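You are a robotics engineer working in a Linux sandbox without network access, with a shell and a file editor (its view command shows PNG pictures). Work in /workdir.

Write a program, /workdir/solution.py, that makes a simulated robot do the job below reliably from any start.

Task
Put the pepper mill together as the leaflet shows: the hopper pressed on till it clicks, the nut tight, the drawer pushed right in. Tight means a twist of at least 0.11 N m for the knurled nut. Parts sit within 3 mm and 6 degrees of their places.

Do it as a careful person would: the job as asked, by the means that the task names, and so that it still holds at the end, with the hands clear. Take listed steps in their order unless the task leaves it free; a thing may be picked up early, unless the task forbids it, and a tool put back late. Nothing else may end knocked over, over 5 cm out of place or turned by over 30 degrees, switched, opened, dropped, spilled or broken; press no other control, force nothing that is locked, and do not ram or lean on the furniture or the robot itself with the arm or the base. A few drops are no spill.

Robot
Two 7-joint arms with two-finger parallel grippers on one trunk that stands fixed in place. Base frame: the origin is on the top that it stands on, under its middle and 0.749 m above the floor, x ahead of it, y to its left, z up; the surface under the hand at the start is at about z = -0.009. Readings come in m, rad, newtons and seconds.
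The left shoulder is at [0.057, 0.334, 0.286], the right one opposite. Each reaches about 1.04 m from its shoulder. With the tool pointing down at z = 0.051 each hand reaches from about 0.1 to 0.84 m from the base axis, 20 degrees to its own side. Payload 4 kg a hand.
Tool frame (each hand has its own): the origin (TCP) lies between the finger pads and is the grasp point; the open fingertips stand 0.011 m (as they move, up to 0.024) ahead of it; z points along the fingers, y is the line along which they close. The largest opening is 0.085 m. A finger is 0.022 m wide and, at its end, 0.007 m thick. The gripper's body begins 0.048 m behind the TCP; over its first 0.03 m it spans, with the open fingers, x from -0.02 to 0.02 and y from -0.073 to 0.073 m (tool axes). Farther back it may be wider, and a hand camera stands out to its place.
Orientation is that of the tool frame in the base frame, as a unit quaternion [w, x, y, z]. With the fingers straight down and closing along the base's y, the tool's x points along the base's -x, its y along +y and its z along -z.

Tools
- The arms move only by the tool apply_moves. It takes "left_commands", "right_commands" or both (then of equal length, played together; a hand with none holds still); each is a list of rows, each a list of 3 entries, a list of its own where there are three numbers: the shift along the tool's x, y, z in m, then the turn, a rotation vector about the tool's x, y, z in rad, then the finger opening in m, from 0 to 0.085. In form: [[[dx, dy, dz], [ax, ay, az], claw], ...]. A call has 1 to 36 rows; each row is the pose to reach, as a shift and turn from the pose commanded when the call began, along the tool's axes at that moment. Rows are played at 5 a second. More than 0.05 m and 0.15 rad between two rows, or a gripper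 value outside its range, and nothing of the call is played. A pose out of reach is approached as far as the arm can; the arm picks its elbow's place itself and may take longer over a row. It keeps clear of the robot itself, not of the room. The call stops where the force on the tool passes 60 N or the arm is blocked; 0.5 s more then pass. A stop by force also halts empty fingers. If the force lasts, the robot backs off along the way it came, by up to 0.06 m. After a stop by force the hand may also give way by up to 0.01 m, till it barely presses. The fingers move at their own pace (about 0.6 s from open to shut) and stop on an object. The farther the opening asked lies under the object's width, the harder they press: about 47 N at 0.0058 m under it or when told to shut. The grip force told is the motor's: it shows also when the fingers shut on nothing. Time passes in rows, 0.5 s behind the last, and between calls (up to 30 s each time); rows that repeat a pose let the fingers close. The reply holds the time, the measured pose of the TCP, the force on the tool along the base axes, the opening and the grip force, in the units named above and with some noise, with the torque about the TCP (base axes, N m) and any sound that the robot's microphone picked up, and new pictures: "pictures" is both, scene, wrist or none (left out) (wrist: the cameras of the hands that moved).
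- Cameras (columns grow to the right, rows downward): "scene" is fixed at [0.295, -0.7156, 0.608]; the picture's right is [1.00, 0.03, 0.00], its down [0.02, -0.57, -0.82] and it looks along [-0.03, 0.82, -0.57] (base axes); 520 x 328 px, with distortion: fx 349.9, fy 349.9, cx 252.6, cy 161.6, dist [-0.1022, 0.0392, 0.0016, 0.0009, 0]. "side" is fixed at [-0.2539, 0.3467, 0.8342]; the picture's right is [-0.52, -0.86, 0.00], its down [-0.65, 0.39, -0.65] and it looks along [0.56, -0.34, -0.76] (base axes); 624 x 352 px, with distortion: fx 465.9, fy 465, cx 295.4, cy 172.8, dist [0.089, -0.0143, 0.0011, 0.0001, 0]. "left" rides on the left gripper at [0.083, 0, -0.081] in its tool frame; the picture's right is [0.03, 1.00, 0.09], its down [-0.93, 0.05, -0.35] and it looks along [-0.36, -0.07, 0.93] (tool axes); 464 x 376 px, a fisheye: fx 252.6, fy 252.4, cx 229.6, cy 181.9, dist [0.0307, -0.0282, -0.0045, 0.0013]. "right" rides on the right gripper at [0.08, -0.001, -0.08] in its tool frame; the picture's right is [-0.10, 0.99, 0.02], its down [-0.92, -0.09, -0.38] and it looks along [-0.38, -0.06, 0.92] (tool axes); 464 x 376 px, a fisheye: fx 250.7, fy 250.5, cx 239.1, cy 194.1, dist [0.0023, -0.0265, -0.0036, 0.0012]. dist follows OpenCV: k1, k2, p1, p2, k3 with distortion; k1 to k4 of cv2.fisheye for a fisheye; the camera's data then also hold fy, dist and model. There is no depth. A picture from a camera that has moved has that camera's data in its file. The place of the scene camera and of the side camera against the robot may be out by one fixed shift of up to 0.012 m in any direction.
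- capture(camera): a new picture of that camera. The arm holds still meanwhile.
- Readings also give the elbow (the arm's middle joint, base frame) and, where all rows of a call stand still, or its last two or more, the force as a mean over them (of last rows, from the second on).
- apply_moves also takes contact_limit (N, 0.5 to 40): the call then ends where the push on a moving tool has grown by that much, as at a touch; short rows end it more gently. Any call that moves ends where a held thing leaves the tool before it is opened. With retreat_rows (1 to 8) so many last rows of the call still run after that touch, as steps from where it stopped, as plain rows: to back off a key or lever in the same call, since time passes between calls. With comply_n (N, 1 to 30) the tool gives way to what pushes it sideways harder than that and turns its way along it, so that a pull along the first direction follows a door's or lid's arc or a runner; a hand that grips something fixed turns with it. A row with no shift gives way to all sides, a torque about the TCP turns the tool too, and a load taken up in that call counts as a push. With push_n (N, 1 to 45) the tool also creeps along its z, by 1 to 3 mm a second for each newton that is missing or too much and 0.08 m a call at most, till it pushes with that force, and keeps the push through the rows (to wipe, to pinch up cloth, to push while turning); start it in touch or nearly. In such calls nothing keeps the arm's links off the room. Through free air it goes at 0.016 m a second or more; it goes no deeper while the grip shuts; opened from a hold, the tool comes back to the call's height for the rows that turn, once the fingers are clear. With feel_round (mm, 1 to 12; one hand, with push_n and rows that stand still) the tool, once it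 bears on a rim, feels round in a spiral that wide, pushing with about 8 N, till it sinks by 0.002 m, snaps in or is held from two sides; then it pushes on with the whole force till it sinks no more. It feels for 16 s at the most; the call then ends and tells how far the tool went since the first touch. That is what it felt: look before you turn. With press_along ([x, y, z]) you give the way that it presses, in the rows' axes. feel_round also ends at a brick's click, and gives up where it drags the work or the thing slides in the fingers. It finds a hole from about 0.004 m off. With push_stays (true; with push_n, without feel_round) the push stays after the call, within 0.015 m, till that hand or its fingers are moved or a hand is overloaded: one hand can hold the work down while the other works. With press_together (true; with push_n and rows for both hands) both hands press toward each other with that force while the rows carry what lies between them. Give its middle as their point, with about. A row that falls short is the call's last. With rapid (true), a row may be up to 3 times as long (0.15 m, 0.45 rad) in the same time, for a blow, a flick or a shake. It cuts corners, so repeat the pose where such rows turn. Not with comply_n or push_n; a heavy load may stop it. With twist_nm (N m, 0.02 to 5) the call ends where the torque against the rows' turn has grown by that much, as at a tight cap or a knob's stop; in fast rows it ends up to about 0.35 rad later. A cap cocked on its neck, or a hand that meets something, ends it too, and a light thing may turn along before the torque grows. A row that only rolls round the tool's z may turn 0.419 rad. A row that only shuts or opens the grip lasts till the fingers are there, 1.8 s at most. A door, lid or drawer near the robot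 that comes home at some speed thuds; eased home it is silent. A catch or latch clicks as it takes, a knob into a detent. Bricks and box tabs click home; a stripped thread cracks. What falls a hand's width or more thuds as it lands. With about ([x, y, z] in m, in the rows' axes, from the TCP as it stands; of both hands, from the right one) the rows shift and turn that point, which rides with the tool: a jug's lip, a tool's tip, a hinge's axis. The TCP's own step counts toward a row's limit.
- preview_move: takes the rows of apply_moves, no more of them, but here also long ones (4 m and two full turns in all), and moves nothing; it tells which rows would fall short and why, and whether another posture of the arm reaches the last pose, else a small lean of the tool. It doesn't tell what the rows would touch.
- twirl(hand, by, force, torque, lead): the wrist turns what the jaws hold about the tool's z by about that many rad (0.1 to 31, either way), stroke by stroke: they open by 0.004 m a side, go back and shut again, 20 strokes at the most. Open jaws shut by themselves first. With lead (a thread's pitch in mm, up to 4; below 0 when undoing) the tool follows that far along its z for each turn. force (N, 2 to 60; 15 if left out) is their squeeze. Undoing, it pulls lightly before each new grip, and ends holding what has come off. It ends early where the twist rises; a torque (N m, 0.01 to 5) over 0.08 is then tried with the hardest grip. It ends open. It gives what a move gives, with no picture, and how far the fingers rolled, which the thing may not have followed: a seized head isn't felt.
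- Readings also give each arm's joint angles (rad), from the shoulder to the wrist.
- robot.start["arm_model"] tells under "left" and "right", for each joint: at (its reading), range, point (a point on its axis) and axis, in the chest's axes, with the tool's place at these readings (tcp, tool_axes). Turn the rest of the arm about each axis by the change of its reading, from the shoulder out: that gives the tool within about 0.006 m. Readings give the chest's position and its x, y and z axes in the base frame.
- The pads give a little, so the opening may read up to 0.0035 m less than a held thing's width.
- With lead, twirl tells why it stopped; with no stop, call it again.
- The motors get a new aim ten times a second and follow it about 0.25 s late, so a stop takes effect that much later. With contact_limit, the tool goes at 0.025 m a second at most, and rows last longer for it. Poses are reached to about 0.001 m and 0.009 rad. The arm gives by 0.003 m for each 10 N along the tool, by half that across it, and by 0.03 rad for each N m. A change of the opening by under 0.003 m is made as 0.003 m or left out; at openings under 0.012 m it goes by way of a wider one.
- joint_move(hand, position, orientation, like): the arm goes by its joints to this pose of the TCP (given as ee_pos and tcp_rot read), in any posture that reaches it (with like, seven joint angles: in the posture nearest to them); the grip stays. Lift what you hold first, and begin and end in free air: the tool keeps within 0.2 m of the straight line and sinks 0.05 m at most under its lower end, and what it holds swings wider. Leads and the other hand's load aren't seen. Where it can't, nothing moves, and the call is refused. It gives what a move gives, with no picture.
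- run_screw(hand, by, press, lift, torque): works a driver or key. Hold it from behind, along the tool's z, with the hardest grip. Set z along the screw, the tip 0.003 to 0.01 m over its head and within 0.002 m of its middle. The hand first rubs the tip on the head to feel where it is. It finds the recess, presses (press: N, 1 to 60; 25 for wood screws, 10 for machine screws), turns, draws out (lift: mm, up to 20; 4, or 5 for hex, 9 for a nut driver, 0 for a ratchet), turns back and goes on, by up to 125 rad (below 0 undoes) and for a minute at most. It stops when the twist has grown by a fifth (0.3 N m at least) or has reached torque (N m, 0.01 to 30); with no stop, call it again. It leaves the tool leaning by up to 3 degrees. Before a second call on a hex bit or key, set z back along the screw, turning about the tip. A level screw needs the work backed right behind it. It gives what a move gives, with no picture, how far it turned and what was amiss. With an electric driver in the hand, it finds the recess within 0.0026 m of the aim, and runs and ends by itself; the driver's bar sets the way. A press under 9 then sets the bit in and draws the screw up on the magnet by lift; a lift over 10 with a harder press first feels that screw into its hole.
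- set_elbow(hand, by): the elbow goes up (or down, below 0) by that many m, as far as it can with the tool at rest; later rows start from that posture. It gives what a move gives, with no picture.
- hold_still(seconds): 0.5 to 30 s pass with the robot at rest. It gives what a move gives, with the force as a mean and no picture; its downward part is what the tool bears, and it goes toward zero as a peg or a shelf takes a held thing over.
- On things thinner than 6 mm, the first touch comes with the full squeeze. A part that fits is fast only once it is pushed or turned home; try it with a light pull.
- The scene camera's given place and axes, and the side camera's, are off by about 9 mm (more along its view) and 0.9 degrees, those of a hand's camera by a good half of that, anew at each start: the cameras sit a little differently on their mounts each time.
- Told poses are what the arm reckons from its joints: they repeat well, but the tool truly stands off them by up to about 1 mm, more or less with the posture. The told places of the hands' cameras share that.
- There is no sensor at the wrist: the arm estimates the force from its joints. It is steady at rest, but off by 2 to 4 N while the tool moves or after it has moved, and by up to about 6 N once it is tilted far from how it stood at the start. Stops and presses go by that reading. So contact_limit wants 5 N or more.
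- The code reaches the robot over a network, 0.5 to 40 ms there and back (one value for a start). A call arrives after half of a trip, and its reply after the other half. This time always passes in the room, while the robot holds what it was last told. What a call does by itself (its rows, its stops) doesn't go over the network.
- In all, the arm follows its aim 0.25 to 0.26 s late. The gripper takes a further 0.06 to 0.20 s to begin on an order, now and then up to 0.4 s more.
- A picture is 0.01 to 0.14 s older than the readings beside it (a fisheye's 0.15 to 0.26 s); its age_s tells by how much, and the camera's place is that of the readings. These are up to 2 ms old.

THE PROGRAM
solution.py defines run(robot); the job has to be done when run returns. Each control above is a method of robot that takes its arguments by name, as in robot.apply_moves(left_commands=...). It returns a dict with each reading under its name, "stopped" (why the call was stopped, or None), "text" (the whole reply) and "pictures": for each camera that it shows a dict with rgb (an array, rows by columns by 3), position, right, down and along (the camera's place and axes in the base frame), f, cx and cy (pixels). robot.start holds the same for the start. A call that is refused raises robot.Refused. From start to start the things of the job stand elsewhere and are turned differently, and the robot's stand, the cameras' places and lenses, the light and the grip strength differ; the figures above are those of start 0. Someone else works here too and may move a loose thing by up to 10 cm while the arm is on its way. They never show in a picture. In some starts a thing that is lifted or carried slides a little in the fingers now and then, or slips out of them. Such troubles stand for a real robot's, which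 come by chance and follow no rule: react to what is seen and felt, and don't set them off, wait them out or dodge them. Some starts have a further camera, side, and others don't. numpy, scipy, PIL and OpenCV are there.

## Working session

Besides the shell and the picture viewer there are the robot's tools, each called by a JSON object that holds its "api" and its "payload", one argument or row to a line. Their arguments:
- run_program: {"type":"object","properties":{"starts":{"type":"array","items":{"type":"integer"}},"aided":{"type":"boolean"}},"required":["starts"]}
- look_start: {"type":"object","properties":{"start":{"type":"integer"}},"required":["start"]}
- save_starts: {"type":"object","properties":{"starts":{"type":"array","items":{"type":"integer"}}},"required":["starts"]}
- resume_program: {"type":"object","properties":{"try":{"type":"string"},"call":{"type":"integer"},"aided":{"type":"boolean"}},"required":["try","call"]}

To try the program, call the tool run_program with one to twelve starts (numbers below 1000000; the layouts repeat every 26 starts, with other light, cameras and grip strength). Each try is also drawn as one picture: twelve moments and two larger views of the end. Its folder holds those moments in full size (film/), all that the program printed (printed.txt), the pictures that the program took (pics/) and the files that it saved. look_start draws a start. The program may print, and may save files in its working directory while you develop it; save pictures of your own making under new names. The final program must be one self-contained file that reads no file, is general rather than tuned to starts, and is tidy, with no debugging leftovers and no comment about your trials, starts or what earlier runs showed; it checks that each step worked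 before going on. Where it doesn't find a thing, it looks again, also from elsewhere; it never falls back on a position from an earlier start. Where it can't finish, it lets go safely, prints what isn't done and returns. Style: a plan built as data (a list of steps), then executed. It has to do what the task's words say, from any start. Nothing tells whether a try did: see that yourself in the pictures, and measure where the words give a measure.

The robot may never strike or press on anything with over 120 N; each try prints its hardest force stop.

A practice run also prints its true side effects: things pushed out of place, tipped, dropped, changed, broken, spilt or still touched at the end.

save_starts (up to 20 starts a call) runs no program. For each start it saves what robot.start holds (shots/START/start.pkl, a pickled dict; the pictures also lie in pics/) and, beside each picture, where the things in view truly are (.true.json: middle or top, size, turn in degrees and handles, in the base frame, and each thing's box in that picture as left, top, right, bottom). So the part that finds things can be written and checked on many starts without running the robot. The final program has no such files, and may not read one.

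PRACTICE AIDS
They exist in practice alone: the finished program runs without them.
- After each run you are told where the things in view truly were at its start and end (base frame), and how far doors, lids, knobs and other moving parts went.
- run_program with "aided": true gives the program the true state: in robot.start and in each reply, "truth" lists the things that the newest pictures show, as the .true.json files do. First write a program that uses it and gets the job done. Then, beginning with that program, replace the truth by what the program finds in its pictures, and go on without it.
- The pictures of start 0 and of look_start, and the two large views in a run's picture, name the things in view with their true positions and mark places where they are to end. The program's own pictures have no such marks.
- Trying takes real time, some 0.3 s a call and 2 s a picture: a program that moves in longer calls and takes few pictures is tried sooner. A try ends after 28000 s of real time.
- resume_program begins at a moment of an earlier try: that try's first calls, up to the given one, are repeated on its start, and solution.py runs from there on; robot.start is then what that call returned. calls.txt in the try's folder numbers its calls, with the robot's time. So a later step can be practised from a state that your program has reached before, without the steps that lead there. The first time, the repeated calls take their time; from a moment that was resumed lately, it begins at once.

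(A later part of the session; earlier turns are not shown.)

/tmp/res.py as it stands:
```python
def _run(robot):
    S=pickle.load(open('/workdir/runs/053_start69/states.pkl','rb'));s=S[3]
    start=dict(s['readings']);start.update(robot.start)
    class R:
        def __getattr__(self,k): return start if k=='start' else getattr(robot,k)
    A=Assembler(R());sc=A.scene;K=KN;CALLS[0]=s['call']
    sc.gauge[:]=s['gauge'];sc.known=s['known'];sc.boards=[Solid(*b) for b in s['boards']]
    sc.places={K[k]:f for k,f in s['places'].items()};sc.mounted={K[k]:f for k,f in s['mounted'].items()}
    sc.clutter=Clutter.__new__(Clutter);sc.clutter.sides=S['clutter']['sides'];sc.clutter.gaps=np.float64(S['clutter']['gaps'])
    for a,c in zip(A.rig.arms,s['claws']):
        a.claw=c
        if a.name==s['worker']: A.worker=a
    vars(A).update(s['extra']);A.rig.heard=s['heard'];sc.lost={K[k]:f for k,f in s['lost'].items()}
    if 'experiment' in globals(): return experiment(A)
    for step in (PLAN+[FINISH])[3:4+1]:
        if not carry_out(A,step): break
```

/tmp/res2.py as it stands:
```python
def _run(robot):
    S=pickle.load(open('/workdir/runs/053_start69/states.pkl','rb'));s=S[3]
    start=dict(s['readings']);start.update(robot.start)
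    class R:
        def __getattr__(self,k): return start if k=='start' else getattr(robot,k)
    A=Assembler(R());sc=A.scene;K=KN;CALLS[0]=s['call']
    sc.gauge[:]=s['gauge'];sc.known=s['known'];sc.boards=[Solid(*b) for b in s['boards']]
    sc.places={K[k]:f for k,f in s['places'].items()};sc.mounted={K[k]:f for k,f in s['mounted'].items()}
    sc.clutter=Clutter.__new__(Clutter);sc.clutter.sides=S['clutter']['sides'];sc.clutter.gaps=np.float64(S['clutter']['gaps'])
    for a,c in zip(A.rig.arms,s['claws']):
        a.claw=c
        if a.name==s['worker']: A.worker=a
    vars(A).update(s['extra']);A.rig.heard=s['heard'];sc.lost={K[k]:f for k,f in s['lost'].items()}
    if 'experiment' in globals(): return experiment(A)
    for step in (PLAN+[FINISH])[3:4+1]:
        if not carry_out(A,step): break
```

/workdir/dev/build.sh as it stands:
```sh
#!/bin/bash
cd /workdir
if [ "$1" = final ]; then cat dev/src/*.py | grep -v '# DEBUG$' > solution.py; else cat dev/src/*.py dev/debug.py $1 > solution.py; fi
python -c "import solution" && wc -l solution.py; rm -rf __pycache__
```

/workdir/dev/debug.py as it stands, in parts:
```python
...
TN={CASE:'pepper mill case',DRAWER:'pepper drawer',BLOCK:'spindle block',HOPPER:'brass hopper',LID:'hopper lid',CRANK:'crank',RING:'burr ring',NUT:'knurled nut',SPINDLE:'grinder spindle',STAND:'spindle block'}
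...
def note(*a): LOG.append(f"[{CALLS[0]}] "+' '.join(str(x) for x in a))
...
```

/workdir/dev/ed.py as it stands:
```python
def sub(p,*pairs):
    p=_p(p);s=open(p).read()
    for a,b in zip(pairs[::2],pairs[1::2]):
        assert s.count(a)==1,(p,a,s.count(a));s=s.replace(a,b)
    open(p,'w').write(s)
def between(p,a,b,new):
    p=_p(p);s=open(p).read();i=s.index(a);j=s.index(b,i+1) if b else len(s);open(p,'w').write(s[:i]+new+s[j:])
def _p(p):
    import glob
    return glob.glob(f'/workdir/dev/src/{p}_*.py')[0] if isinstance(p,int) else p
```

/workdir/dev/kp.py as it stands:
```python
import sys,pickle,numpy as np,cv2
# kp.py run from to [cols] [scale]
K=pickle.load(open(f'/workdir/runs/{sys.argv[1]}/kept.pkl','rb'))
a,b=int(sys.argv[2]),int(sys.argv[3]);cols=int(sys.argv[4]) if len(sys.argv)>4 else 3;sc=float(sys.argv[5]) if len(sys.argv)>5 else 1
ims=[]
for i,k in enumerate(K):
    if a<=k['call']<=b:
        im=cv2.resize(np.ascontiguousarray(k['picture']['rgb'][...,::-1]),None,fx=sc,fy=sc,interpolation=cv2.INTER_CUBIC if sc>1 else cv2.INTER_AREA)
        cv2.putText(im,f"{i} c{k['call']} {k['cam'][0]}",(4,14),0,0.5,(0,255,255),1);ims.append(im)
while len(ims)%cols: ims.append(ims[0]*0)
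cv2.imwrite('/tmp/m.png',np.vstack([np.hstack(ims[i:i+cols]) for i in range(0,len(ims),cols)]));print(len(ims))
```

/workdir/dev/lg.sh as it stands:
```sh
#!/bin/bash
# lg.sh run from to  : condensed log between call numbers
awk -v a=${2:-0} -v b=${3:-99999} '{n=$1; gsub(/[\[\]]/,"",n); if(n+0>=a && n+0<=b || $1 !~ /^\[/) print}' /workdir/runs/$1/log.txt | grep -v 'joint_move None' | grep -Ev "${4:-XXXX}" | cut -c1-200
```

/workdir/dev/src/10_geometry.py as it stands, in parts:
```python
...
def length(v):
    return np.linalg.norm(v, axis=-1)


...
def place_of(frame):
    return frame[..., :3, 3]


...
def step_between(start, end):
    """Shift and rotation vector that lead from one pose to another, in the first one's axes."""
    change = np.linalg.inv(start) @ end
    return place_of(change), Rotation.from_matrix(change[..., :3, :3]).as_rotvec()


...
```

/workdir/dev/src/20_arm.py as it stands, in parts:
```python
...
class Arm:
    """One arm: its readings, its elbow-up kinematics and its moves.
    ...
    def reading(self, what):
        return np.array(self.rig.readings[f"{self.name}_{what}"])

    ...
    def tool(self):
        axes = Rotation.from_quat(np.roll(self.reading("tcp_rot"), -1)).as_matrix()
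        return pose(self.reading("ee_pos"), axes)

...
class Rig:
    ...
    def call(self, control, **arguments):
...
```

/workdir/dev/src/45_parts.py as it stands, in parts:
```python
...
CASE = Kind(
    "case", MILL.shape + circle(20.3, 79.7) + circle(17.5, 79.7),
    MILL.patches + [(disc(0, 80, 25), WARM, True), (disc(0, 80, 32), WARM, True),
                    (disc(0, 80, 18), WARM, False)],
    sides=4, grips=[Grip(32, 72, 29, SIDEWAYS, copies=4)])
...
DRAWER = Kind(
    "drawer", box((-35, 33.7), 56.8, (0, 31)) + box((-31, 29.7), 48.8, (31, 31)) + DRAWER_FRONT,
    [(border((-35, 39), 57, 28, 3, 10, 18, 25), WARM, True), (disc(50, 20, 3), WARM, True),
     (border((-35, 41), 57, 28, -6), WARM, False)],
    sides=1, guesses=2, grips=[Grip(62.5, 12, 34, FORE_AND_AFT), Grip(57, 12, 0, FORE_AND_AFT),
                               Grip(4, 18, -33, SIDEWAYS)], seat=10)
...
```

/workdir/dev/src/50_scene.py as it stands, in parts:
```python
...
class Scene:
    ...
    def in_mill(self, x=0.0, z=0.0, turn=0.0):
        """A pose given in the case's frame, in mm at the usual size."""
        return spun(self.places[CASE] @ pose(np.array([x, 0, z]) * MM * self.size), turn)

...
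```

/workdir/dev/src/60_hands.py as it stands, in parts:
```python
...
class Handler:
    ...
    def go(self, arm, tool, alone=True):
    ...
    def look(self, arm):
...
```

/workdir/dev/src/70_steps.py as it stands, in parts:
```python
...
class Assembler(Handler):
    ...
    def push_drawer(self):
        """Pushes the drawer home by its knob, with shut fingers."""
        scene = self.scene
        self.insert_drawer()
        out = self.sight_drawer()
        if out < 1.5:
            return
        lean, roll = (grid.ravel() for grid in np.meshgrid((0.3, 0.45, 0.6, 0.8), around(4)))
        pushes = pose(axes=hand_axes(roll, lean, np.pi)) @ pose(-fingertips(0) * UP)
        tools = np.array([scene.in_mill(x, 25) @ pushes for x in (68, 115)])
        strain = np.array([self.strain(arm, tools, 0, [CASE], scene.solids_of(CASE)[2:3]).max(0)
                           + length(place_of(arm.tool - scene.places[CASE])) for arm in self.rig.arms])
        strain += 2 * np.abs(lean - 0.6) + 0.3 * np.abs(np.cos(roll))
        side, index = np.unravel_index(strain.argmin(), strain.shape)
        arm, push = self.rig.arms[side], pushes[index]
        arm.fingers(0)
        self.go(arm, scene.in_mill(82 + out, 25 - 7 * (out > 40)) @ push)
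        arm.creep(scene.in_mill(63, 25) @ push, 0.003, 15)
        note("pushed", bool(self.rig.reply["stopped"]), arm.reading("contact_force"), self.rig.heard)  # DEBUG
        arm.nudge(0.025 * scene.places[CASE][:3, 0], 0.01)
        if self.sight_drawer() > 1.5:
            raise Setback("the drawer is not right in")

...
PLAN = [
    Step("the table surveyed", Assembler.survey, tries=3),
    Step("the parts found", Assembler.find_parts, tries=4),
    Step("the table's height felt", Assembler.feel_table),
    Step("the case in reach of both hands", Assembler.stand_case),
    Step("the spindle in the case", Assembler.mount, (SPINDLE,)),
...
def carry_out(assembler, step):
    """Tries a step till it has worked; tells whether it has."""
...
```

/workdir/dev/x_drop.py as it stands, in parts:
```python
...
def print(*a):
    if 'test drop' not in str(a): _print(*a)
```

```bash
cd /workdir/dev; awk '/== the drawer in its/{f=1} f' ../runs/058_start87/log.txt | grep -v 'joint_move None' | cut -c1-170 | head -70; grep places ../runs/058_start87/log.txt
```

```text
[620] == the drawer in its opening 1046.9 620
[627] track case 1 0.53 [0.63 0.66]
[627] front 0.9218759344303076
[627] hold drawer None 14.0
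[627] hold drawer ('left', 0.0, 57, 0.0) 1.5
[638] track drawer 2 0.41 [ 0.94 -0.11]
[638] hold drawer ('left', 0.0, 57, 0.0) 1.5
[641] track drawer 1 0.63 [-0.07  0.45]
[647] grip drawer 56.9 57.1 [-0.07  0.09 -0.54]
[648] bias [-0.18 -0.34  0.  ]
[655] hold drawer ('left', 0.3, 62.5, 0.0) 2.29
[665] track drawer 2 0.42 [-0.69 -0.6 ]
[665] hold drawer ('left', 0.3, 62.5, 0.0) 2.29
[668] track drawer 1 0.6 [1.1 1.3]
[674] grip drawer 62.3 62.6 [-0.49 -0.76  0.18]
[675] bias [-0.3   0.04  0.09]
[681] load drawer -0.2 0.2 0.58 0.58
[681] still there 0.5247850053349138 [-0.31 -1.06 -0.  ]
[685] load drawer -0.1 -0.1 0.61 0.61
[690] floor 0.3454345018303794 False
[698] == the drawer right in 1144.9 698
[705] track case 1 0.27 [ 0.84 11.52]
[713] search case [[0.41, 0.12, 0.08]]
[713] !! the case was not where it had been seen
[713] == the drawer right in 1160.5 713
[720] track case 1 0.57 [0.93 0.1 ]
[720] drawer 45 [0.17, 0.1, 0.11, 0.14] [50.53 -4.86 10.  ] 0.659103755870641
[724] pushed False [-1.4 -2.5  0.1] 
[733] track case 1 0.15 [-1.45  4.37]
[733] search case [[0.37, 0.06, 0.04]]
[742] search case [[0.42, 0.05, 0.04]]
[742] !! the case was not where it had been seen
[742] == the drawer right in 1200.3 742
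[748] track case 1 0.61 [0.02 0.21]
[748] drawer 25 [0.13, 0.21, 0.22, 0.25] [43.26  2.9  10.  ] 1.0307898576937653
[752] pushed False [-0.3 -3.4  4.3] 
[761] track case 1 0.29 [-2.26 10.16]
[775] search case [[0.3, 0.06, 0.02]]
[775] !! the case was not where it had been seen
[775] == the drawer right in 1246.7 775
[787] track case 1 0.59 [0.61 0.61]
[787] drawer 25 [0.14, 0.22, 0.22, 0.25] [43.12  3.14 10.  ] 1.0310320425910584
[791] pushed False [ 0.1 -3.8  3.1] 
[800] track case 1 0.29 [-0.55  9.93]
[808] search case [[0.35, 0.05, 0.04]]
[808] !! the case was not where it had been seen
[808] == the drawer right in 1293.3 808
[815] track case 1 0.54 [1.43 0.35]
[815] drawer 25 [0.11, 0.21, 0.2, 0.24] [43.01  3.46 10.  ] 1.0081047535164074
[819] pushed False [-0.7 -3.9  4.5] 
[828] track case 1 0.29 [-1.42  7.77]
[837] search case [[0.08, 0.04, 0.04]]
[837] search case [[0.08, 0.04, 0.04]]
[857] search case [[0.09, 0.01]]
[867] search case [[0.08, 0.06, 0.03]]
[867] search case [[0.08, 0.06, 0.03]]
[887] search case [[0.24, 0.02]]
[887] !! the case was not where it had been seen
[887] == the drawer right in 1394.1 887
[895] track case 1 0.55 [0.38 0.51]
[895] drawer 25 [0.12, 0.2, 0.21, 0.28] [42.97  2.45 10.  ] 1.057640101022207
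[899] pushed False [ 0.8 -4.8  5.7] 
[908] track case 1 0.3 [-0.49  7.06]
[917] search case [[0.03, 0.02]]
[917] search case [[0.03, 0.02]]
[925] search case [[0.07, 0.03, 0.02]]
[925] search case [[0.07, 0.03, 0.02]]
[939] search case [[0.03, 0.02, 0.02]]
[939] search case [[0.03, 0.02, 0.02]]
[949] search case [[0.05, 0.02, 0.01]]
[108] places [(array([ 0.35, -0.05]), -1.23, -1.23, 'left'), (array([ 0.38, -0.03]), -1.23, 0.22, 'left')]
```

```bash
cd /workdir/dev; python3 kp.py 058_start87 675 750; sed -n 684,700p ../runs/058_start87/calls.txt
```

```text
15
684 1126.9 s apply_moves
685 1126.9 s capture
686 1128.1 s apply_moves
687 1128.8 s apply_moves
688 1129.5 s apply_moves
689 1130.3 s apply_moves
690 1133.0 s apply_moves
691 1133.7 s apply_moves
692 1135.8 s apply_moves
693 1136.9 s apply_moves
694 1138.4 s apply_moves
695 1139.7 s apply_moves
696 1142.5 s apply_moves
697 1143.4 s apply_moves
698 1144.9 s apply_moves
699 1145.9 s apply_moves
700 1147.0 s apply_moves
```

View /tmp/m.png

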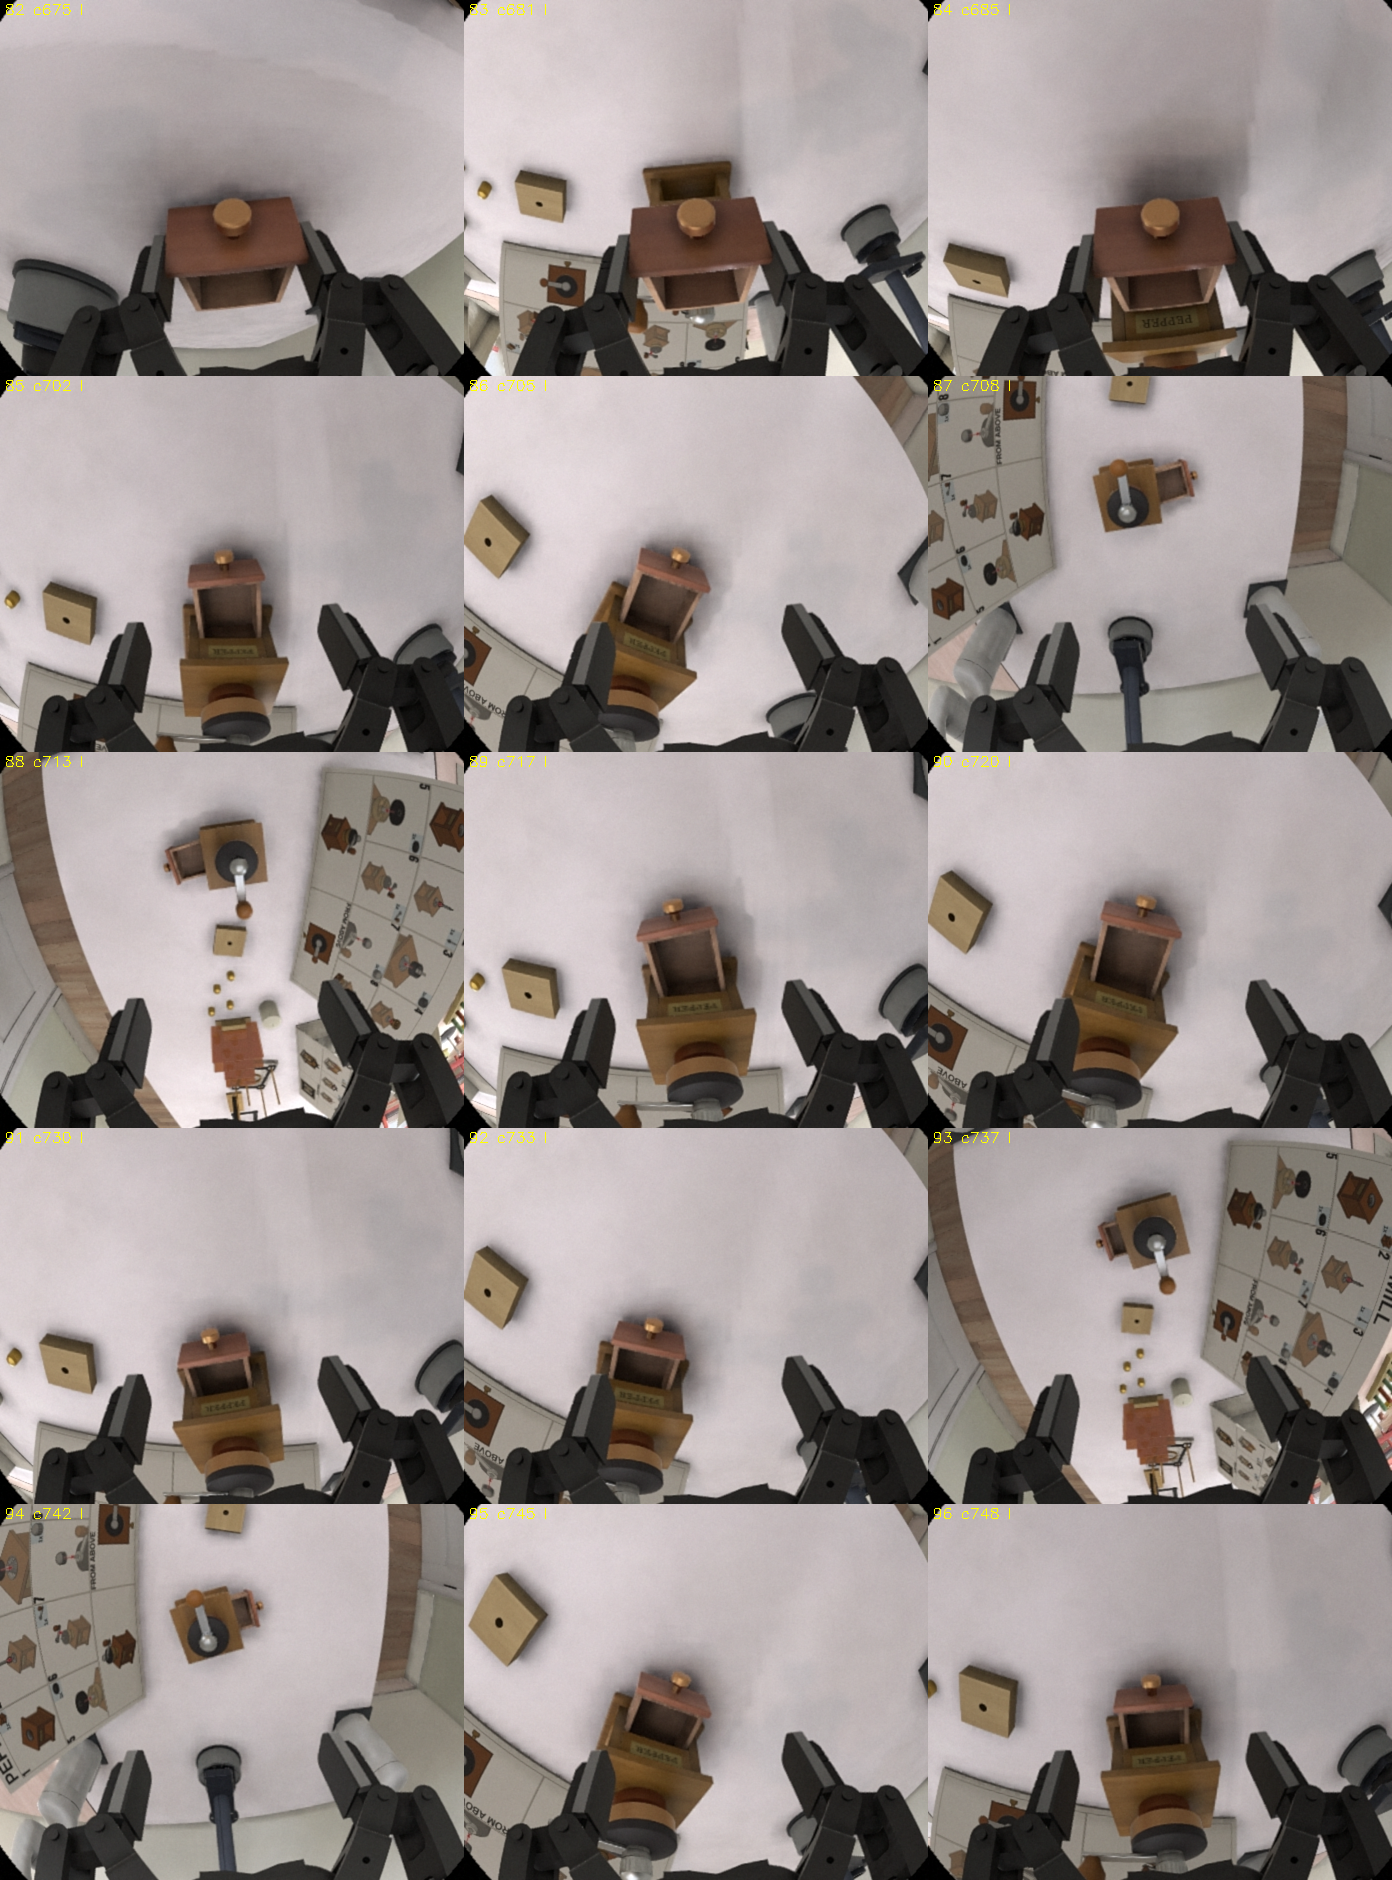

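```bash
cd /workdir; for r in runs/05[378]_*; do echo $r $(grep -h "\] floor" $r/log.txt | awk '{printf "floor %.1f %s ",$3,$4}') $(grep -hE "\] drawer [0-9]" $r/log.txt | sed -E 's/.*drawer ([0-9]+) \[.*\] \[ *([-0-9.]+) .*/\1:\2/' | tr '\n' ' '); done
cat > solution.py <<'E'
import numpy as np
def run(robot):
    s=robot.start
    print(s['left_ee_pos'],s['left_contact_force'])
    r=robot.capture(camera='left')
    for t in r.get('truth',[]):
        if 'case' in t['name'] or 'drawer' in t['name']: print(t)
    robot.capture(camera='scene')
E
```

```text
runs/053_start64 floor -0.0 False 20:33.13 0:5.42
runs/053_start65 floor 0.3 True 20:33.32 0:5.62
runs/053_start66 floor -0.1 False 20:34.01 0:4.91
runs/053_start67 floor -0.2 True 20:32.49 0:5.78
runs/053_start68 floor 0.3 False 25:34.82 0:5.91
runs/053_start69
runs/053_start70 floor 0.4 False 20:34.33 0:5.89
runs/053_start71 floor 0.9 True 20:33.74 0:5.49
runs/057_start72 floor 1.0 True 20:33.5 0:5.66
runs/057_start73 floor -0.9 False 20:33.18 0:5.55
runs/057_start74 floor 0.0 False 25:35.21 0:5.82
runs/057_start75 floor 0.3 False 25:34.05 0:5.79
runs/057_start76 floor -0.6 False 20:32.15 0:5.84
runs/057_start77 floor -0.0 False 20:32.24 0:5.76
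runs/057_start78 floor 0.7 True 20:35.5 0:5.67
runs/057_start79 floor -0.6 False 20:34.01 0:5.42
runs/058_start80 floor -2.7 False 20:34.55 0:5.88
runs/058_start81 floor -0.5 False 20:33.74 0:5.49
runs/058_start82 floor 0.5 False 20:33.42 0:5.61
runs/058_start83 floor -0.0 False 0:7.44 25:34.2 0:5.79
runs/058_start84 floor 0.6 True 20:33.17 0:5.5
runs/058_start85 floor -0.4 False 20:33.16 0:5.54
runs/058_start86 floor 0.2 False 20:33.77 0:5.51
runs/058_start87 floor 0.3 False 45:50.53 25:43.26 25:43.12 25:43.01 25:42.97
runs/058_start88 floor 2.0 True 25:34.91 0:5.92
runs/058_start89 floor -0.7 False 0:7.67 20:33.88 0:5.39
```

{"api": "resume_program", "payload": {
  "try": "058_start87",
  "call": 748,
  "aided": true
}}

```text
start 87: the program ran to its end; ended at 1206 s after 2 calls; force stops 0; side effects: none; picture: runs/059_start87/film.png
truly, at the start (base frame, m): pepper mill case middle [0.347, -0.052, 0.034], turned 20.0 degrees; grinder spindle middle [0.524, -0.046, 0.046], turned -134.0 degrees; burr ring middle [0.216, -0.021, 0.004], turned 103.0 degrees; hopper lid middle [0.465, -0.232, -0.001], turned -54.0 degrees; crank middle [0.362, -0.203, 0.01], turned 66.0 degrees; pepper drawer middle [0.241, -0.109, 0.012], turned 117.0 degrees; brass hopper middle [0.117, -0.15, 0.01], turned -109.0 degrees; knurled nut middle [0.248, 0.028, 0.003], turned -104.0 degrees; brass finial middle [0.612, -0.048, 0.004], turned 52.0 degrees; spindle block middle [0.524, -0.046, 0.004], turned -11.0 degrees; pillar candle middle [0.723, 0.038, 0.024], turned 23.0 degrees; brass finial middle [0.646, -0.081, 0.004], turned 17.0 degrees; wide pane middle [0.77, -0.049, 0.056], turned 92.0 degrees; brass finial middle [0.698, -0.054, 0.004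], turned -1.0 degrees; pepper mill leaflet middle [0.431, 0.21, 0.135], turned -6.0 degrees; brass finial middle [0.715, -0.1, 0.004], turned 2.0 degrees
truly, at the end (base frame, m): pepper mill case middle [0.345, -0.007, 0.034], turned 12.0 degrees; grinder spindle middle [0.345, -0.007, 0.09], turned -170.0 degrees; burr ring middle [0.345, -0.007, 0.074], turned 95.0 degrees; hopper lid middle [0.344, -0.008, 0.113], turned -87.0 degrees; crank middle [0.374, -0.002, 0.134], turned 11.0 degrees; pepper drawer middle [0.357, -0.056, 0.021], turned 12.0 degrees; brass hopper middle [0.345, -0.007, 0.091], turned 145.0 degrees; knurled nut middle [0.345, -0.007, 0.137], turned 152.0 degrees; spindle block middle [0.524, -0.046, 0.004], turned -11.0 degrees; brass finial middle [0.612, -0.048, 0.004], turned 52.0 degrees; brass finial middle [0.646, -0.081, 0.004], turned 17.0 degrees; pepper mill leaflet middle [0.431, 0.21, 0.135], turned -6.0 degrees; brass finial middle [0.698, -0.054, 0.004], turned -1.0 degrees; brass finial middle [0.715, -0.1, 0.004], turned 2.0 degrees; pillar candle middle [0.723, 0.038, 0.024], turned 23.0 degrees; wide pane middle [0.77, -0.049, 0.056], turned 92.0 degrees
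[0.3672, -0.1041, 0.1242] [0.4, 0.0, -0.1]
{'name': 'pepper mill case', 'centre': [0.345, -0.007, 0.034], 'size': [0.094, 0.094, 0.08], 'yaw': 12.0, 'tilt': 0, 'foot_top_z': [-0.006, 0.074]}
{'name': 'pepper drawer', 'centre': [0.357, -0.056, 0.021], 'size': [0.063, 0.09, 0.036], 'yaw': 12.0, 'tilt': 6, 'foot_top_z': [-0.002, 0.044]}
```

```bash
cd /workdir; cat > dev/x_thread.py <<'E'
_creep=Arm.creep
def experiment(A):
    def creep(self,tool,stride=0.002,limit=7):
        r=_creep(self,tool,stride,limit)
        if A.held and A.held.kind is DRAWER and length(place_of(self.tool-A.scene.places[CASE]))<0.135:
            F=self.reading('contact_force');A.look(self);c=TRUTH[TN[CASE]];d=TRUTH[TN[DRAWER]];R=A.scene.places[CASE][:3,:3]
            note('   T',r,'F',F@R,'tool err',place_of(self.tool-tool)@R*1000,step_between(tool,self.tool)[1]*57,'case',(np.array(c['centre'])-place_of(A.scene.places[CASE]))@R*1000,c['yaw'],'drawer',(np.array(d['centre'])-c['centre'])@R*1000,d['yaw'],d['tilt'],d['foot_top_z'])
        return r
    Arm.creep=creep
    for step in PLAN[14:15]: carry_out(A,step)
E
dev/resume.sh runs/058_start87 14 15 dev/x_thread.py
```

```text
2466 solution.py
call 620
```

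{"api": "resume_program", "payload": {
  "try": "058_start87",
  "call": 620,
  "aided": true
}}

```text
start 87: the program ran to its end; ended at 1143 s after 89 calls; force stops 0; side effects: none; picture: runs/060_start87/film.png
truly, at the start (base frame, m): pepper mill case middle [0.347, -0.052, 0.034], turned 20.0 degrees; grinder spindle middle [0.524, -0.046, 0.046], turned -134.0 degrees; burr ring middle [0.216, -0.021, 0.004], turned 103.0 degrees; hopper lid middle [0.465, -0.232, -0.001], turned -54.0 degrees; crank middle [0.362, -0.203, 0.01], turned 66.0 degrees; pepper drawer middle [0.241, -0.109, 0.012], turned 117.0 degrees; brass hopper middle [0.117, -0.15, 0.01], turned -109.0 degrees; knurled nut middle [0.248, 0.028, 0.003], turned -104.0 degrees; brass finial middle [0.612, -0.048, 0.004], turned 52.0 degrees; spindle block middle [0.524, -0.046, 0.004], turned -11.0 degrees; pillar candle middle [0.723, 0.038, 0.024], turned 23.0 degrees; brass finial middle [0.646, -0.081, 0.004], turned 17.0 degrees; wide pane middle [0.77, -0.049, 0.056], turned 92.0 degrees; brass finial middle [0.698, -0.054, 0.004], turned -1.0 degrees; pepper mill leaflet middle [0.431, 0.21, 0.135], turned -6.0 degrees; brass finial middle [0.715, -0.1, 0.004], turned 2.0 degrees
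truly, at the end (base frame, m): pepper mill case middle [0.347, -0.06, 0.034], turned 13.0 degrees; grinder spindle middle [0.348, -0.06, 0.09], turned -169.0 degrees; burr ring middle [0.347, -0.059, 0.074], turned 96.0 degrees; hopper lid middle [0.347, -0.059, 0.113], turned -86.0 degrees; crank middle [0.377, -0.053, 0.134], turned 13.0 degrees; pepper drawer middle [0.356, -0.102, 0.022], turned 13.0 degrees; brass hopper middle [0.347, -0.06, 0.091], turned 146.0 degrees; knurled nut middle [0.348, -0.06, 0.137], turned 153.0 degrees; spindle block middle [0.524, -0.046, 0.004], turned -11.0 degrees; brass finial middle [0.612, -0.048, 0.004], turned 52.0 degrees; brass finial middle [0.646, -0.081, 0.004], turned 17.0 degrees; brass finial middle [0.698, -0.054, 0.004], turned -1.0 degrees; brass finial middle [0.715, -0.1, 0.004], turned 2.0 degrees; pepper mill leaflet middle [0.431, 0.21, 0.135], turned -6.0 degrees; pillar candle middle [0.723, 0.038, 0.024], turned 23.0 degrees; wide pane middle [0.77, -0.049, 0.056], turned 92.0 degrees
```

```bash
cd /workdir/dev; ./lg.sh 060_start87 670 999 "in hand"
```

```text
[674] grip drawer 62.3 62.6 [-0.29  0.18 -1.28]
[675] bias [-1.15  0.05  0.36]
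[681] load drawer -0.0 0.2 0.53 0.53
[681] still there 0.5394148714362272 [-0.35 -0.4  -0.  ]
[685] load drawer -0.0 -0.1 0.56 0.56
[687]    T False F [ 0.21 -0.45 -0.7 ] tool err [-0.05 -0.18 -0.69] [ 0.09 -0.1   0.03] case [ 0.78 -1.59 39.23] 13.0 drawer [89.91  3.86  3.  ] 20.0 0 [0.018, 0.055]
[689]    T False F [-0.18 -0.37 -0.4 ] tool err [0.21 0.58 1.01] [ 0.11 -0.1   0.18] case [ 0.78 -1.59 39.23] 13.0 drawer [91.1   4.63 -0.  ] 20.0 0 [0.016, 0.052]
[691]    T False F [-0.57 -0.28 -0.4 ] tool err [ 0.48 -1.01 -0.79] [ 0.11 -0.1   0.18] case [ 0.78 -1.59 39.23] 13.0 drawer [90.67  2.67 -4.  ] 20.0 0 [0.012, 0.048]
[693]    T False F [-0.37  0.18 -0.3 ] tool err [-0.3   0.59  1.31] [-0.    0.06 -0.38] case [ 0.78 -1.59 39.23] 13.0 drawer [89.91  3.86 -4.  ] 21.0 0 [0.012, 0.049]
[695]    T False F [-0.59  0.13  4.1 ] tool err [0.01 0.11 2.53] [ 0.02 -0.04  0.2 ] case [ 0.78 -1.59 39.23] 13.0 drawer [ 89.91   3.86 -12.  ] 20.0 0 [0.003, 0.04]
[695] floor 0.3241753434189192 False
[697]    T False F [0.07 0.8  2.  ] tool err [-0.01  0.13 -1.  ] [ 0.03 -0.1  -0.38] case [ 0.78 -1.59 39.23] 13.0 drawer [ 88.93   4.08 -12.  ] 21.0 0 [0.003, 0.04]
[699]    T False F [1.04 0.08 1.3 ] tool err [-0.24  0.   -0.8 ] [-0.34  0.23  0.35] case [ 0.78 -1.59 39.23] 13.0 drawer [ 79.71   4.05 -12.  ] 20.0 1 [0.003, 0.04]
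[701]    T False F [ 0.71 -0.97  0.9 ] tool err [ 0.26 -0.04 -0.6 ] [-0.22 -0.06 -0.34] case [ 0.23  0.58 39.23] 14.0 drawer [ 81.54   7.74 -13.  ] 22.0 3 [0.0, 0.042]
[703]    T False F [ 0.38 -0.6   0.5 ] tool err [-0.24  0.07 -0.3 ] [0.44 0.13 0.24] case [ 0.23  0.58 39.23] 14.0 drawer [ 75.16   1.97 -13.  ] 12.0 3 [0.001, 0.041]
[705]    T False F [0.43 1.03 0.3 ] tool err [ 0.17  0.36 -0.2 ] [-0.06 -0.07 -0.01] case [ 0.02 -0.4  39.23] 13.0 drawer [ 65.51  -0.01 -12.  ] 13.0 3 [0.001, 0.042]
[707]    T False F [-0.63 -0.07  2.8 ] tool err [ 0.48 -0.21  0.3 ] [-0.14 -0.32 -0.16] case [-0.2  -1.38 39.23] 13.0 drawer [ 43.93  -0.4  -12.  ] 13.0 3 [0.001, 0.043]
[709] cpu 7.148380932
```

```bash
cd /workdir; python3 - <<'E'
exec(open('dev/ed.py').read())
sub(70,'''        self.go(arm, scene.in_mill(82 + out, 25 - 7 * (out > 40)) @ push)
        arm.creep(scene.in_mill(63, 25) @ push, 0.003, 15)
''','''        self.go(arm, scene.in_mill(82 + out, 25) @ push)
        if out > 31:  # so far out it sags, and its rear catches: the knob is first lifted from below
            for x, z in ((82 + out, 10), (58 + out, 9), (54 + out, 16), (80, 16), (105, 25)):
                arm.creep(scene.in_mill(x, z) @ push, 0.003, 15)
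        arm.creep(scene.in_mill(63, 25) @ push, 0.003, 15)
''')
E
cat > dev/x_thread.py <<'E'
_creep=Arm.creep
def experiment(A):
    def creep(self,tool,stride=0.002,limit=7):
        r=_creep(self,tool,stride,limit)
        F=self.reading('contact_force');A.look(self);A.rig.call('capture',camera='scene');c=TRUTH[TN[CASE]];d=TRUTH[TN[DRAWER]];R=A.scene.places[CASE][:3,:3]
        note('   T',r,'F',F@R,'case',(np.array(c['centre'])-place_of(A.scene.places[CASE]))@R*1000,c['yaw'],c['tilt'],'drawer',(np.array(d['centre'])-c['centre'])@R*1000,d['yaw'],d['tilt'],self.tool[2,:3])
        return r
    Arm.creep=creep
    for step in PLAN[15:16]: carry_out(A,step)
E
dev/resume.sh runs/058_start87 15 15 dev/x_thread.py
```

```text
2468 solution.py
call 698
```

{"api": "resume_program", "payload": {
  "try": "058_start87",
  "call": 698,
  "aided": true
}}

```text
start 87: the program ran to its end; ended at 1194 s after 35 calls; force stops 0; side effects: none; picture: runs/061_start87/film.png
truly, at the start (base frame, m): pepper mill case middle [0.347, -0.052, 0.034], turned 20.0 degrees; grinder spindle middle [0.524, -0.046, 0.046], turned -134.0 degrees; burr ring middle [0.216, -0.021, 0.004], turned 103.0 degrees; hopper lid middle [0.465, -0.232, -0.001], turned -54.0 degrees; crank middle [0.362, -0.203, 0.01], turned 66.0 degrees; pepper drawer middle [0.241, -0.109, 0.012], turned 117.0 degrees; brass hopper middle [0.117, -0.15, 0.01], turned -109.0 degrees; knurled nut middle [0.248, 0.028, 0.003], turned -104.0 degrees; brass finial middle [0.612, -0.048, 0.004], turned 52.0 degrees; spindle block middle [0.524, -0.046, 0.004], turned -11.0 degrees; pillar candle middle [0.723, 0.038, 0.024], turned 23.0 degrees; brass finial middle [0.646, -0.081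, 0.004], turned 17.0 degrees; wide pane middle [0.77, -0.049, 0.056], turned 92.0 degrees; brass finial middle [0.698, -0.054, 0.004], turned -1.0 degrees; pepper mill leaflet middle [0.431, 0.21, 0.135], turned -6.0 degrees; brass finial middle [0.715, -0.1, 0.004], turned 2.0 degrees
truly, at the end (base frame, m): pepper mill case middle [0.346, -0.055, 0.034], turned 13.0 degrees; hopper lid middle [0.346, -0.055, 0.113], turned -86.0 degrees; crank middle [0.376, -0.048, 0.134], turned 13.0 degrees; pepper drawer middle [0.349, -0.07, 0.022], turned 13.0 degrees; brass hopper middle [0.346, -0.055, 0.091], turned 146.0 degrees; knurled nut middle [0.347, -0.055, 0.137], turned 153.0 degrees; spindle block middle [0.524, -0.046, 0.004], turned -11.0 degrees; brass finial middle [0.612, -0.048, 0.004], turned 52.0 degrees; brass finial middle [0.646, -0.081, 0.004], turned 17.0 degrees; brass finial middle [0.698, -0.054, 0.004], turned -1.0 degrees; pepper mill leaflet middle [0.431, 0.21, 0.135], turned -6.0 degrees; brass finial middle [0.715, -0.1, 0.004], turned 2.0 degrees; pillar candle middle [0.723, 0.038, 0.024], turned 23.0 degrees; wide pane middle [0.77, -0.049, 0.056], turned 92.0 degrees
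```

```bash
cd /workdir/dev; ./lg.sh 061_start87 670 999 "in hand"
```

```text
[698] == the drawer right in 1143.4 698
[705] track case 1 0.59 [1.12 0.14]
[705]   err case [1.63 0.28 0.75] -0.4
[705] drawer 20 [0.2, 0.51, 0.51, 0.51] [33.22 -0.67 10.  ] 1.2680821015946808
[719]    T False F [ 6.43 -1.02  0.9 ] case [-5.18 -1.54 39.25] 13.0 0 drawer [ 15.29  -0.33 -12.  ] 13.0 0 [-0.57 -0.01 -0.82]
[719] pushed False [ 0.4 -6.5  0.9] 
[733] track case 1 0.62 [-1.59  5.76]
[733]   err case [1.25 0.74 0.73] -0.3
[733] drawer 0 [0.48, 0.48, 0.25, 0.24] [ 5.87 -0.04 10.  ] -0.5867337412003897
[733] cpu 3.2907686789999997
```

```bash
cd /workdir; sed -i 's/^    Arm.creep=creep/    Arm.creep=creep;k=[k for k in pickle.load(open("\/workdir\/runs\/058_start87\/kept.pkl","rb")) if k["call"]==748][0];A.scene.places[CASE]=k["places"]["case"]\n    for a in A.rig.arms: a.claw=min(a.width,0.085)/' dev/x_thread.py; dev/resume.sh runs/058_start87 15 15 dev/x_thread.py
```

```text
2469 solution.py
call 698
```

{"api": "resume_program", "payload": {
  "try": "058_start87",
  "call": 748,
  "aided": true
}}

```text
start 87: the program ran to its end; ended at 1255 s after 56 calls; force stops 0; side effects: none; picture: runs/062_start87/film.png
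truly, at the start (base frame, m): pepper mill case middle [0.347, -0.052, 0.034], turned 20.0 degrees; grinder spindle middle [0.524, -0.046, 0.046], turned -134.0 degrees; burr ring middle [0.216, -0.021, 0.004], turned 103.0 degrees; hopper lid middle [0.465, -0.232, -0.001], turned -54.0 degrees; crank middle [0.362, -0.203, 0.01], turned 66.0 degrees; pepper drawer middle [0.241, -0.109, 0.012], turned 117.0 degrees; brass hopper middle [0.117, -0.15, 0.01], turned -109.0 degrees; knurled nut middle [0.248, 0.028, 0.003], turned -104.0 degrees; brass finial middle [0.612, -0.048, 0.004], turned 52.0 degrees; spindle block middle [0.524, -0.046, 0.004], turned -11.0 degrees; pillar candle middle [0.723, 0.038, 0.024], turned 23.0 degrees; brass finial middle [0.646, -0.081, 0.004], turned 17.0 degrees; wide pane middle [0.77, -0.049, 0.056], turned 92.0 degrees; brass finial middle [0.698, -0.054, 0.004], turned -1.0 degrees; pepper mill leaflet middle [0.431, 0.21, 0.135], turned -6.0 degrees; brass finial middle [0.715, -0.1, 0.004], turned 2.0 degrees
truly, at the end (base frame, m): pepper mill case middle [0.342, 0.007, 0.034], turned 12.0 degrees; hopper lid middle [0.342, 0.006, 0.113], turned -87.0 degrees; crank middle [0.372, 0.011, 0.134], turned 10.0 degrees; pepper drawer middle [0.346, -0.008, 0.022], turned 12.0 degrees; brass hopper middle [0.342, 0.007, 0.091], turned 145.0 degrees; knurled nut middle [0.343, 0.006, 0.137], turned 152.0 degrees; spindle block middle [0.524, -0.046, 0.004], turned -11.0 degrees; brass finial middle [0.612, -0.048, 0.004], turned 52.0 degrees; brass finial middle [0.646, -0.081, 0.004], turned 17.0 degrees; pepper mill leaflet middle [0.431, 0.21, 0.135], turned -6.0 degrees; brass finial middle [0.698, -0.054, 0.004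], turned -1.0 degrees; brass finial middle [0.715, -0.1, 0.004], turned 2.0 degrees; pillar candle middle [0.723, 0.038, 0.024], turned 23.0 degrees; wide pane middle [0.77, -0.049, 0.056], turned 92.0 degrees
the drawer right in: the drawer is not right in
```

```bash
cd /workdir/dev; ./lg.sh 062_start87 670 999 "in hand"
```

```text
[698] == the drawer right in 1205.6 698
[704] track case 1 0.58 [0.76 0.1 ]
[704]   err case [1.51 1.04 0.52] -0.1
[704] drawer 30 [0.2, 0.21, 0.24, 0.23] [43.26  3.04 10.  ] 1.0600083904148165
[710]    T False F [-0.26 -0.76  0.9 ] case [ 0.71 -1.69 39.48] 12.0 0 drawer [ 50.42   1.63 -13.  ] 12.0 6 [-0.57  0.   -0.82]
[713]    T False F [ 2.64 -0.56  0.8 ] case [-5.37 -1.43 39.48] 12.0 0 drawer [ 50.22   0.66 -12.  ] 12.0 5 [-0.57  0.   -0.82]
[716]    T False F [ 0.32  0.55 -0.  ] case [-7.53 -2.   39.48] 12.0 0 drawer [ 44.34   1.89 -12.  ] 12.0 0 [-0.57  0.   -0.82]
[719]    T False F [ 0.2  -0.04  0.4 ] case [-7.53 -2.   39.48] 12.0 0 drawer [ 33.94   1.02 -12.  ] 12.0 0 [-0.56 -0.   -0.83]
[722]    T False F [-1.56 -0.59 -0.4 ] case [-7.53 -2.   39.48] 12.0 0 drawer [ 33.94   1.02 -12.  ] 12.0 0 [-0.56 -0.01 -0.83]
[725]    T False F [ 0.12  0.08 -0.5 ] case [-7.53 -2.   39.48] 12.0 0 drawer [ 17.46   0.41 -12.  ] 12.0 0 [-0.57  0.   -0.82]
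[725] pushed False [ 0.1 -0.1 -0.5] 
[734] track case 1 0.58 [-1.95  7.86]
[734]   err case [1.19 1.41 0.52] 0.1
[734] drawer 0 [0.45, 0.45, 0.27, 0.28] [ 8.04  0.95 10.  ] -0.7095879054288903
[734] !! the drawer is not right in
[734] == the drawer right in 1234.9 734
[740] track case 1 0.58 [-0.1  -0.41]
[740]   err case [1.2  1.15 0.5 ] 0.1
[740] drawer 0 [0.47, 0.47, 0.26, 0.26] [ 7.83  0.93 10.  ] -0.6581372586482331
[746]    T False F [ 2.28 -1.31  2.3 ] case [-5.2  -1.13 39.5 ] 12.0 0 drawer [ 15.51   0.76 -12.  ] 12.0 0 [-0.56 -0.   -0.83]
[746] pushed False [-0.8 -2.5  2.3] 
[754] track case 1 0.59 [-0.69  5.5 ]
[754]   err case [1.2  0.55 0.5 ] -0.3
[754] drawer 0 [0.49, 0.48, 0.24, 0.23] [ 5.82  1.14 10.  ] -0.5899094599952872
[754] cpu 6.465124415
```

```bash
cd /workdir/dev; grep -B8 -A6 '!! ' ../runs/058_start80/log.txt | grep -v 'joint_move None' | cut -c1-170; echo; grep -B12 -A6 '!! ' ../runs/058_start81/log.txt | grep -v 'joint_move None' | cut -c1-170
```

```text
[363] load lid 0.7 -0.0 0.45 0.45
[363] track case 1 0.42 [ 2.29 -0.67]
[369] lower lid [0. 0. 0.] 0.0 1.6 [-0.14 -0.33] [0.6 0.8 2.6]
[371] == the crank on the spindle's square 551.7 371
[371] hold crank ('left', 0.0, 20.5, 0.0) 7.74
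[388] track crank 2 0.26 [-0.24  1.55]
[388] hold crank ('left', 0.0, 20.5, 0.0) 7.5
[396] track crank 1 0.65 [ 1.25 -2.08]
[398] !! the left hand touched something too early
[398] == the crank on the spindle's square 594.7 398
[398] hold crank ('left', 0.0, 20.5, 0.0) 8.02
[412] track crank 2 0.27 [0.18 0.5 ]
[412] hold crank ('left', 0.0, 20.5, 0.0) 7.8
[418] track crank 1 0.38 [0.41 0.28]
[424] table felt -0.20223792153835005

[428] track nut 2 0.35 [1.21 0.38]
[428]   stripes 0.0008
[428]   settle [('nut', -6, 0.34), ('nut#3', 1, 0.06)]
[428] hold nut ('left', 0.45, 21.5, 0.0) 4.53
[437] track nut 1 0.35 [-0.4  -0.35]
[439]   > apply_moves None ['left hand out of reach, approached as far as the arm can']  645.2
[441]   > set_elbow None ['left hand out of reach, approached as far as the arm can']  646.5
[441]   refused left 0.069 [-0.3   0.01  0.37 -0.05  0.03  0.07  0.49]
[443]   > set_elbow None ['left hand out of reach, approached as far as the arm can']  647.3
[443]   refused left 0.069 [-0.3   0.01  0.37 -0.05  0.03  0.07  0.49]
[445]   > set_elbow None ['left hand out of reach, approached as far as the arm can']  648.1
[445]   refused left 0.069 [-0.3   0.01  0.37 -0.05  0.03  0.07  0.49]
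[445] !! the left arm found no way
[445] == the nut on the thread 648.1 445
[445] hold nut None 14.0
[445] hold nut ('left', 0.6, 21.5, 0.0) 4.45
[459] track nut 2 0.3 [0.41 0.04]
[459]   stripes 0.0008
[459]   settle [('nut', -4, 0.3), ('nut#3', -1, 0.02)]
[459] hold nut ('left', 0.45, 21.5, 0.0) 4.52
[468] track nut 1 0.38 [-0.56  0.38]
[469]   > apply_moves None ['left hand out of reach, approached as far as the arm can']  685.1
[470]   > apply_moves None ['left hand out of reach, approached as far as the arm can']  685.9
[472]   > set_elbow None ['left hand out of reach, approached as far as the arm can']  686.7
[472]   refused left 0.068 [-0.29 -0.    0.39 -0.05  0.01  0.07  0.49]
[474]   > set_elbow None ['left hand out of reach, approached as far as the arm can']  687.6
[474]   refused left 0.068 [-0.29 -0.    0.39 -0.05  0.01  0.07  0.49]
[476]   > set_elbow None ['left hand out of reach, approached as far as the arm can']  688.4
[476]   refused left 0.068 [-0.29 -0.    0.39 -0.05  0.01  0.07  0.49]
[476] !! the left arm found no way
[476] == the nut on the thread 688.4 476
[476] hold nut None 14.0
[476] hold nut ('left', 0.6, 21.5, 0.0) 4.49
[489] track nut 2 0.29 [-0.49  0.11]
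[489]   stripes 0.0009
[489]   settle [('nut', 0, 0.28), ('nut#3', 1, 0.06)]
```

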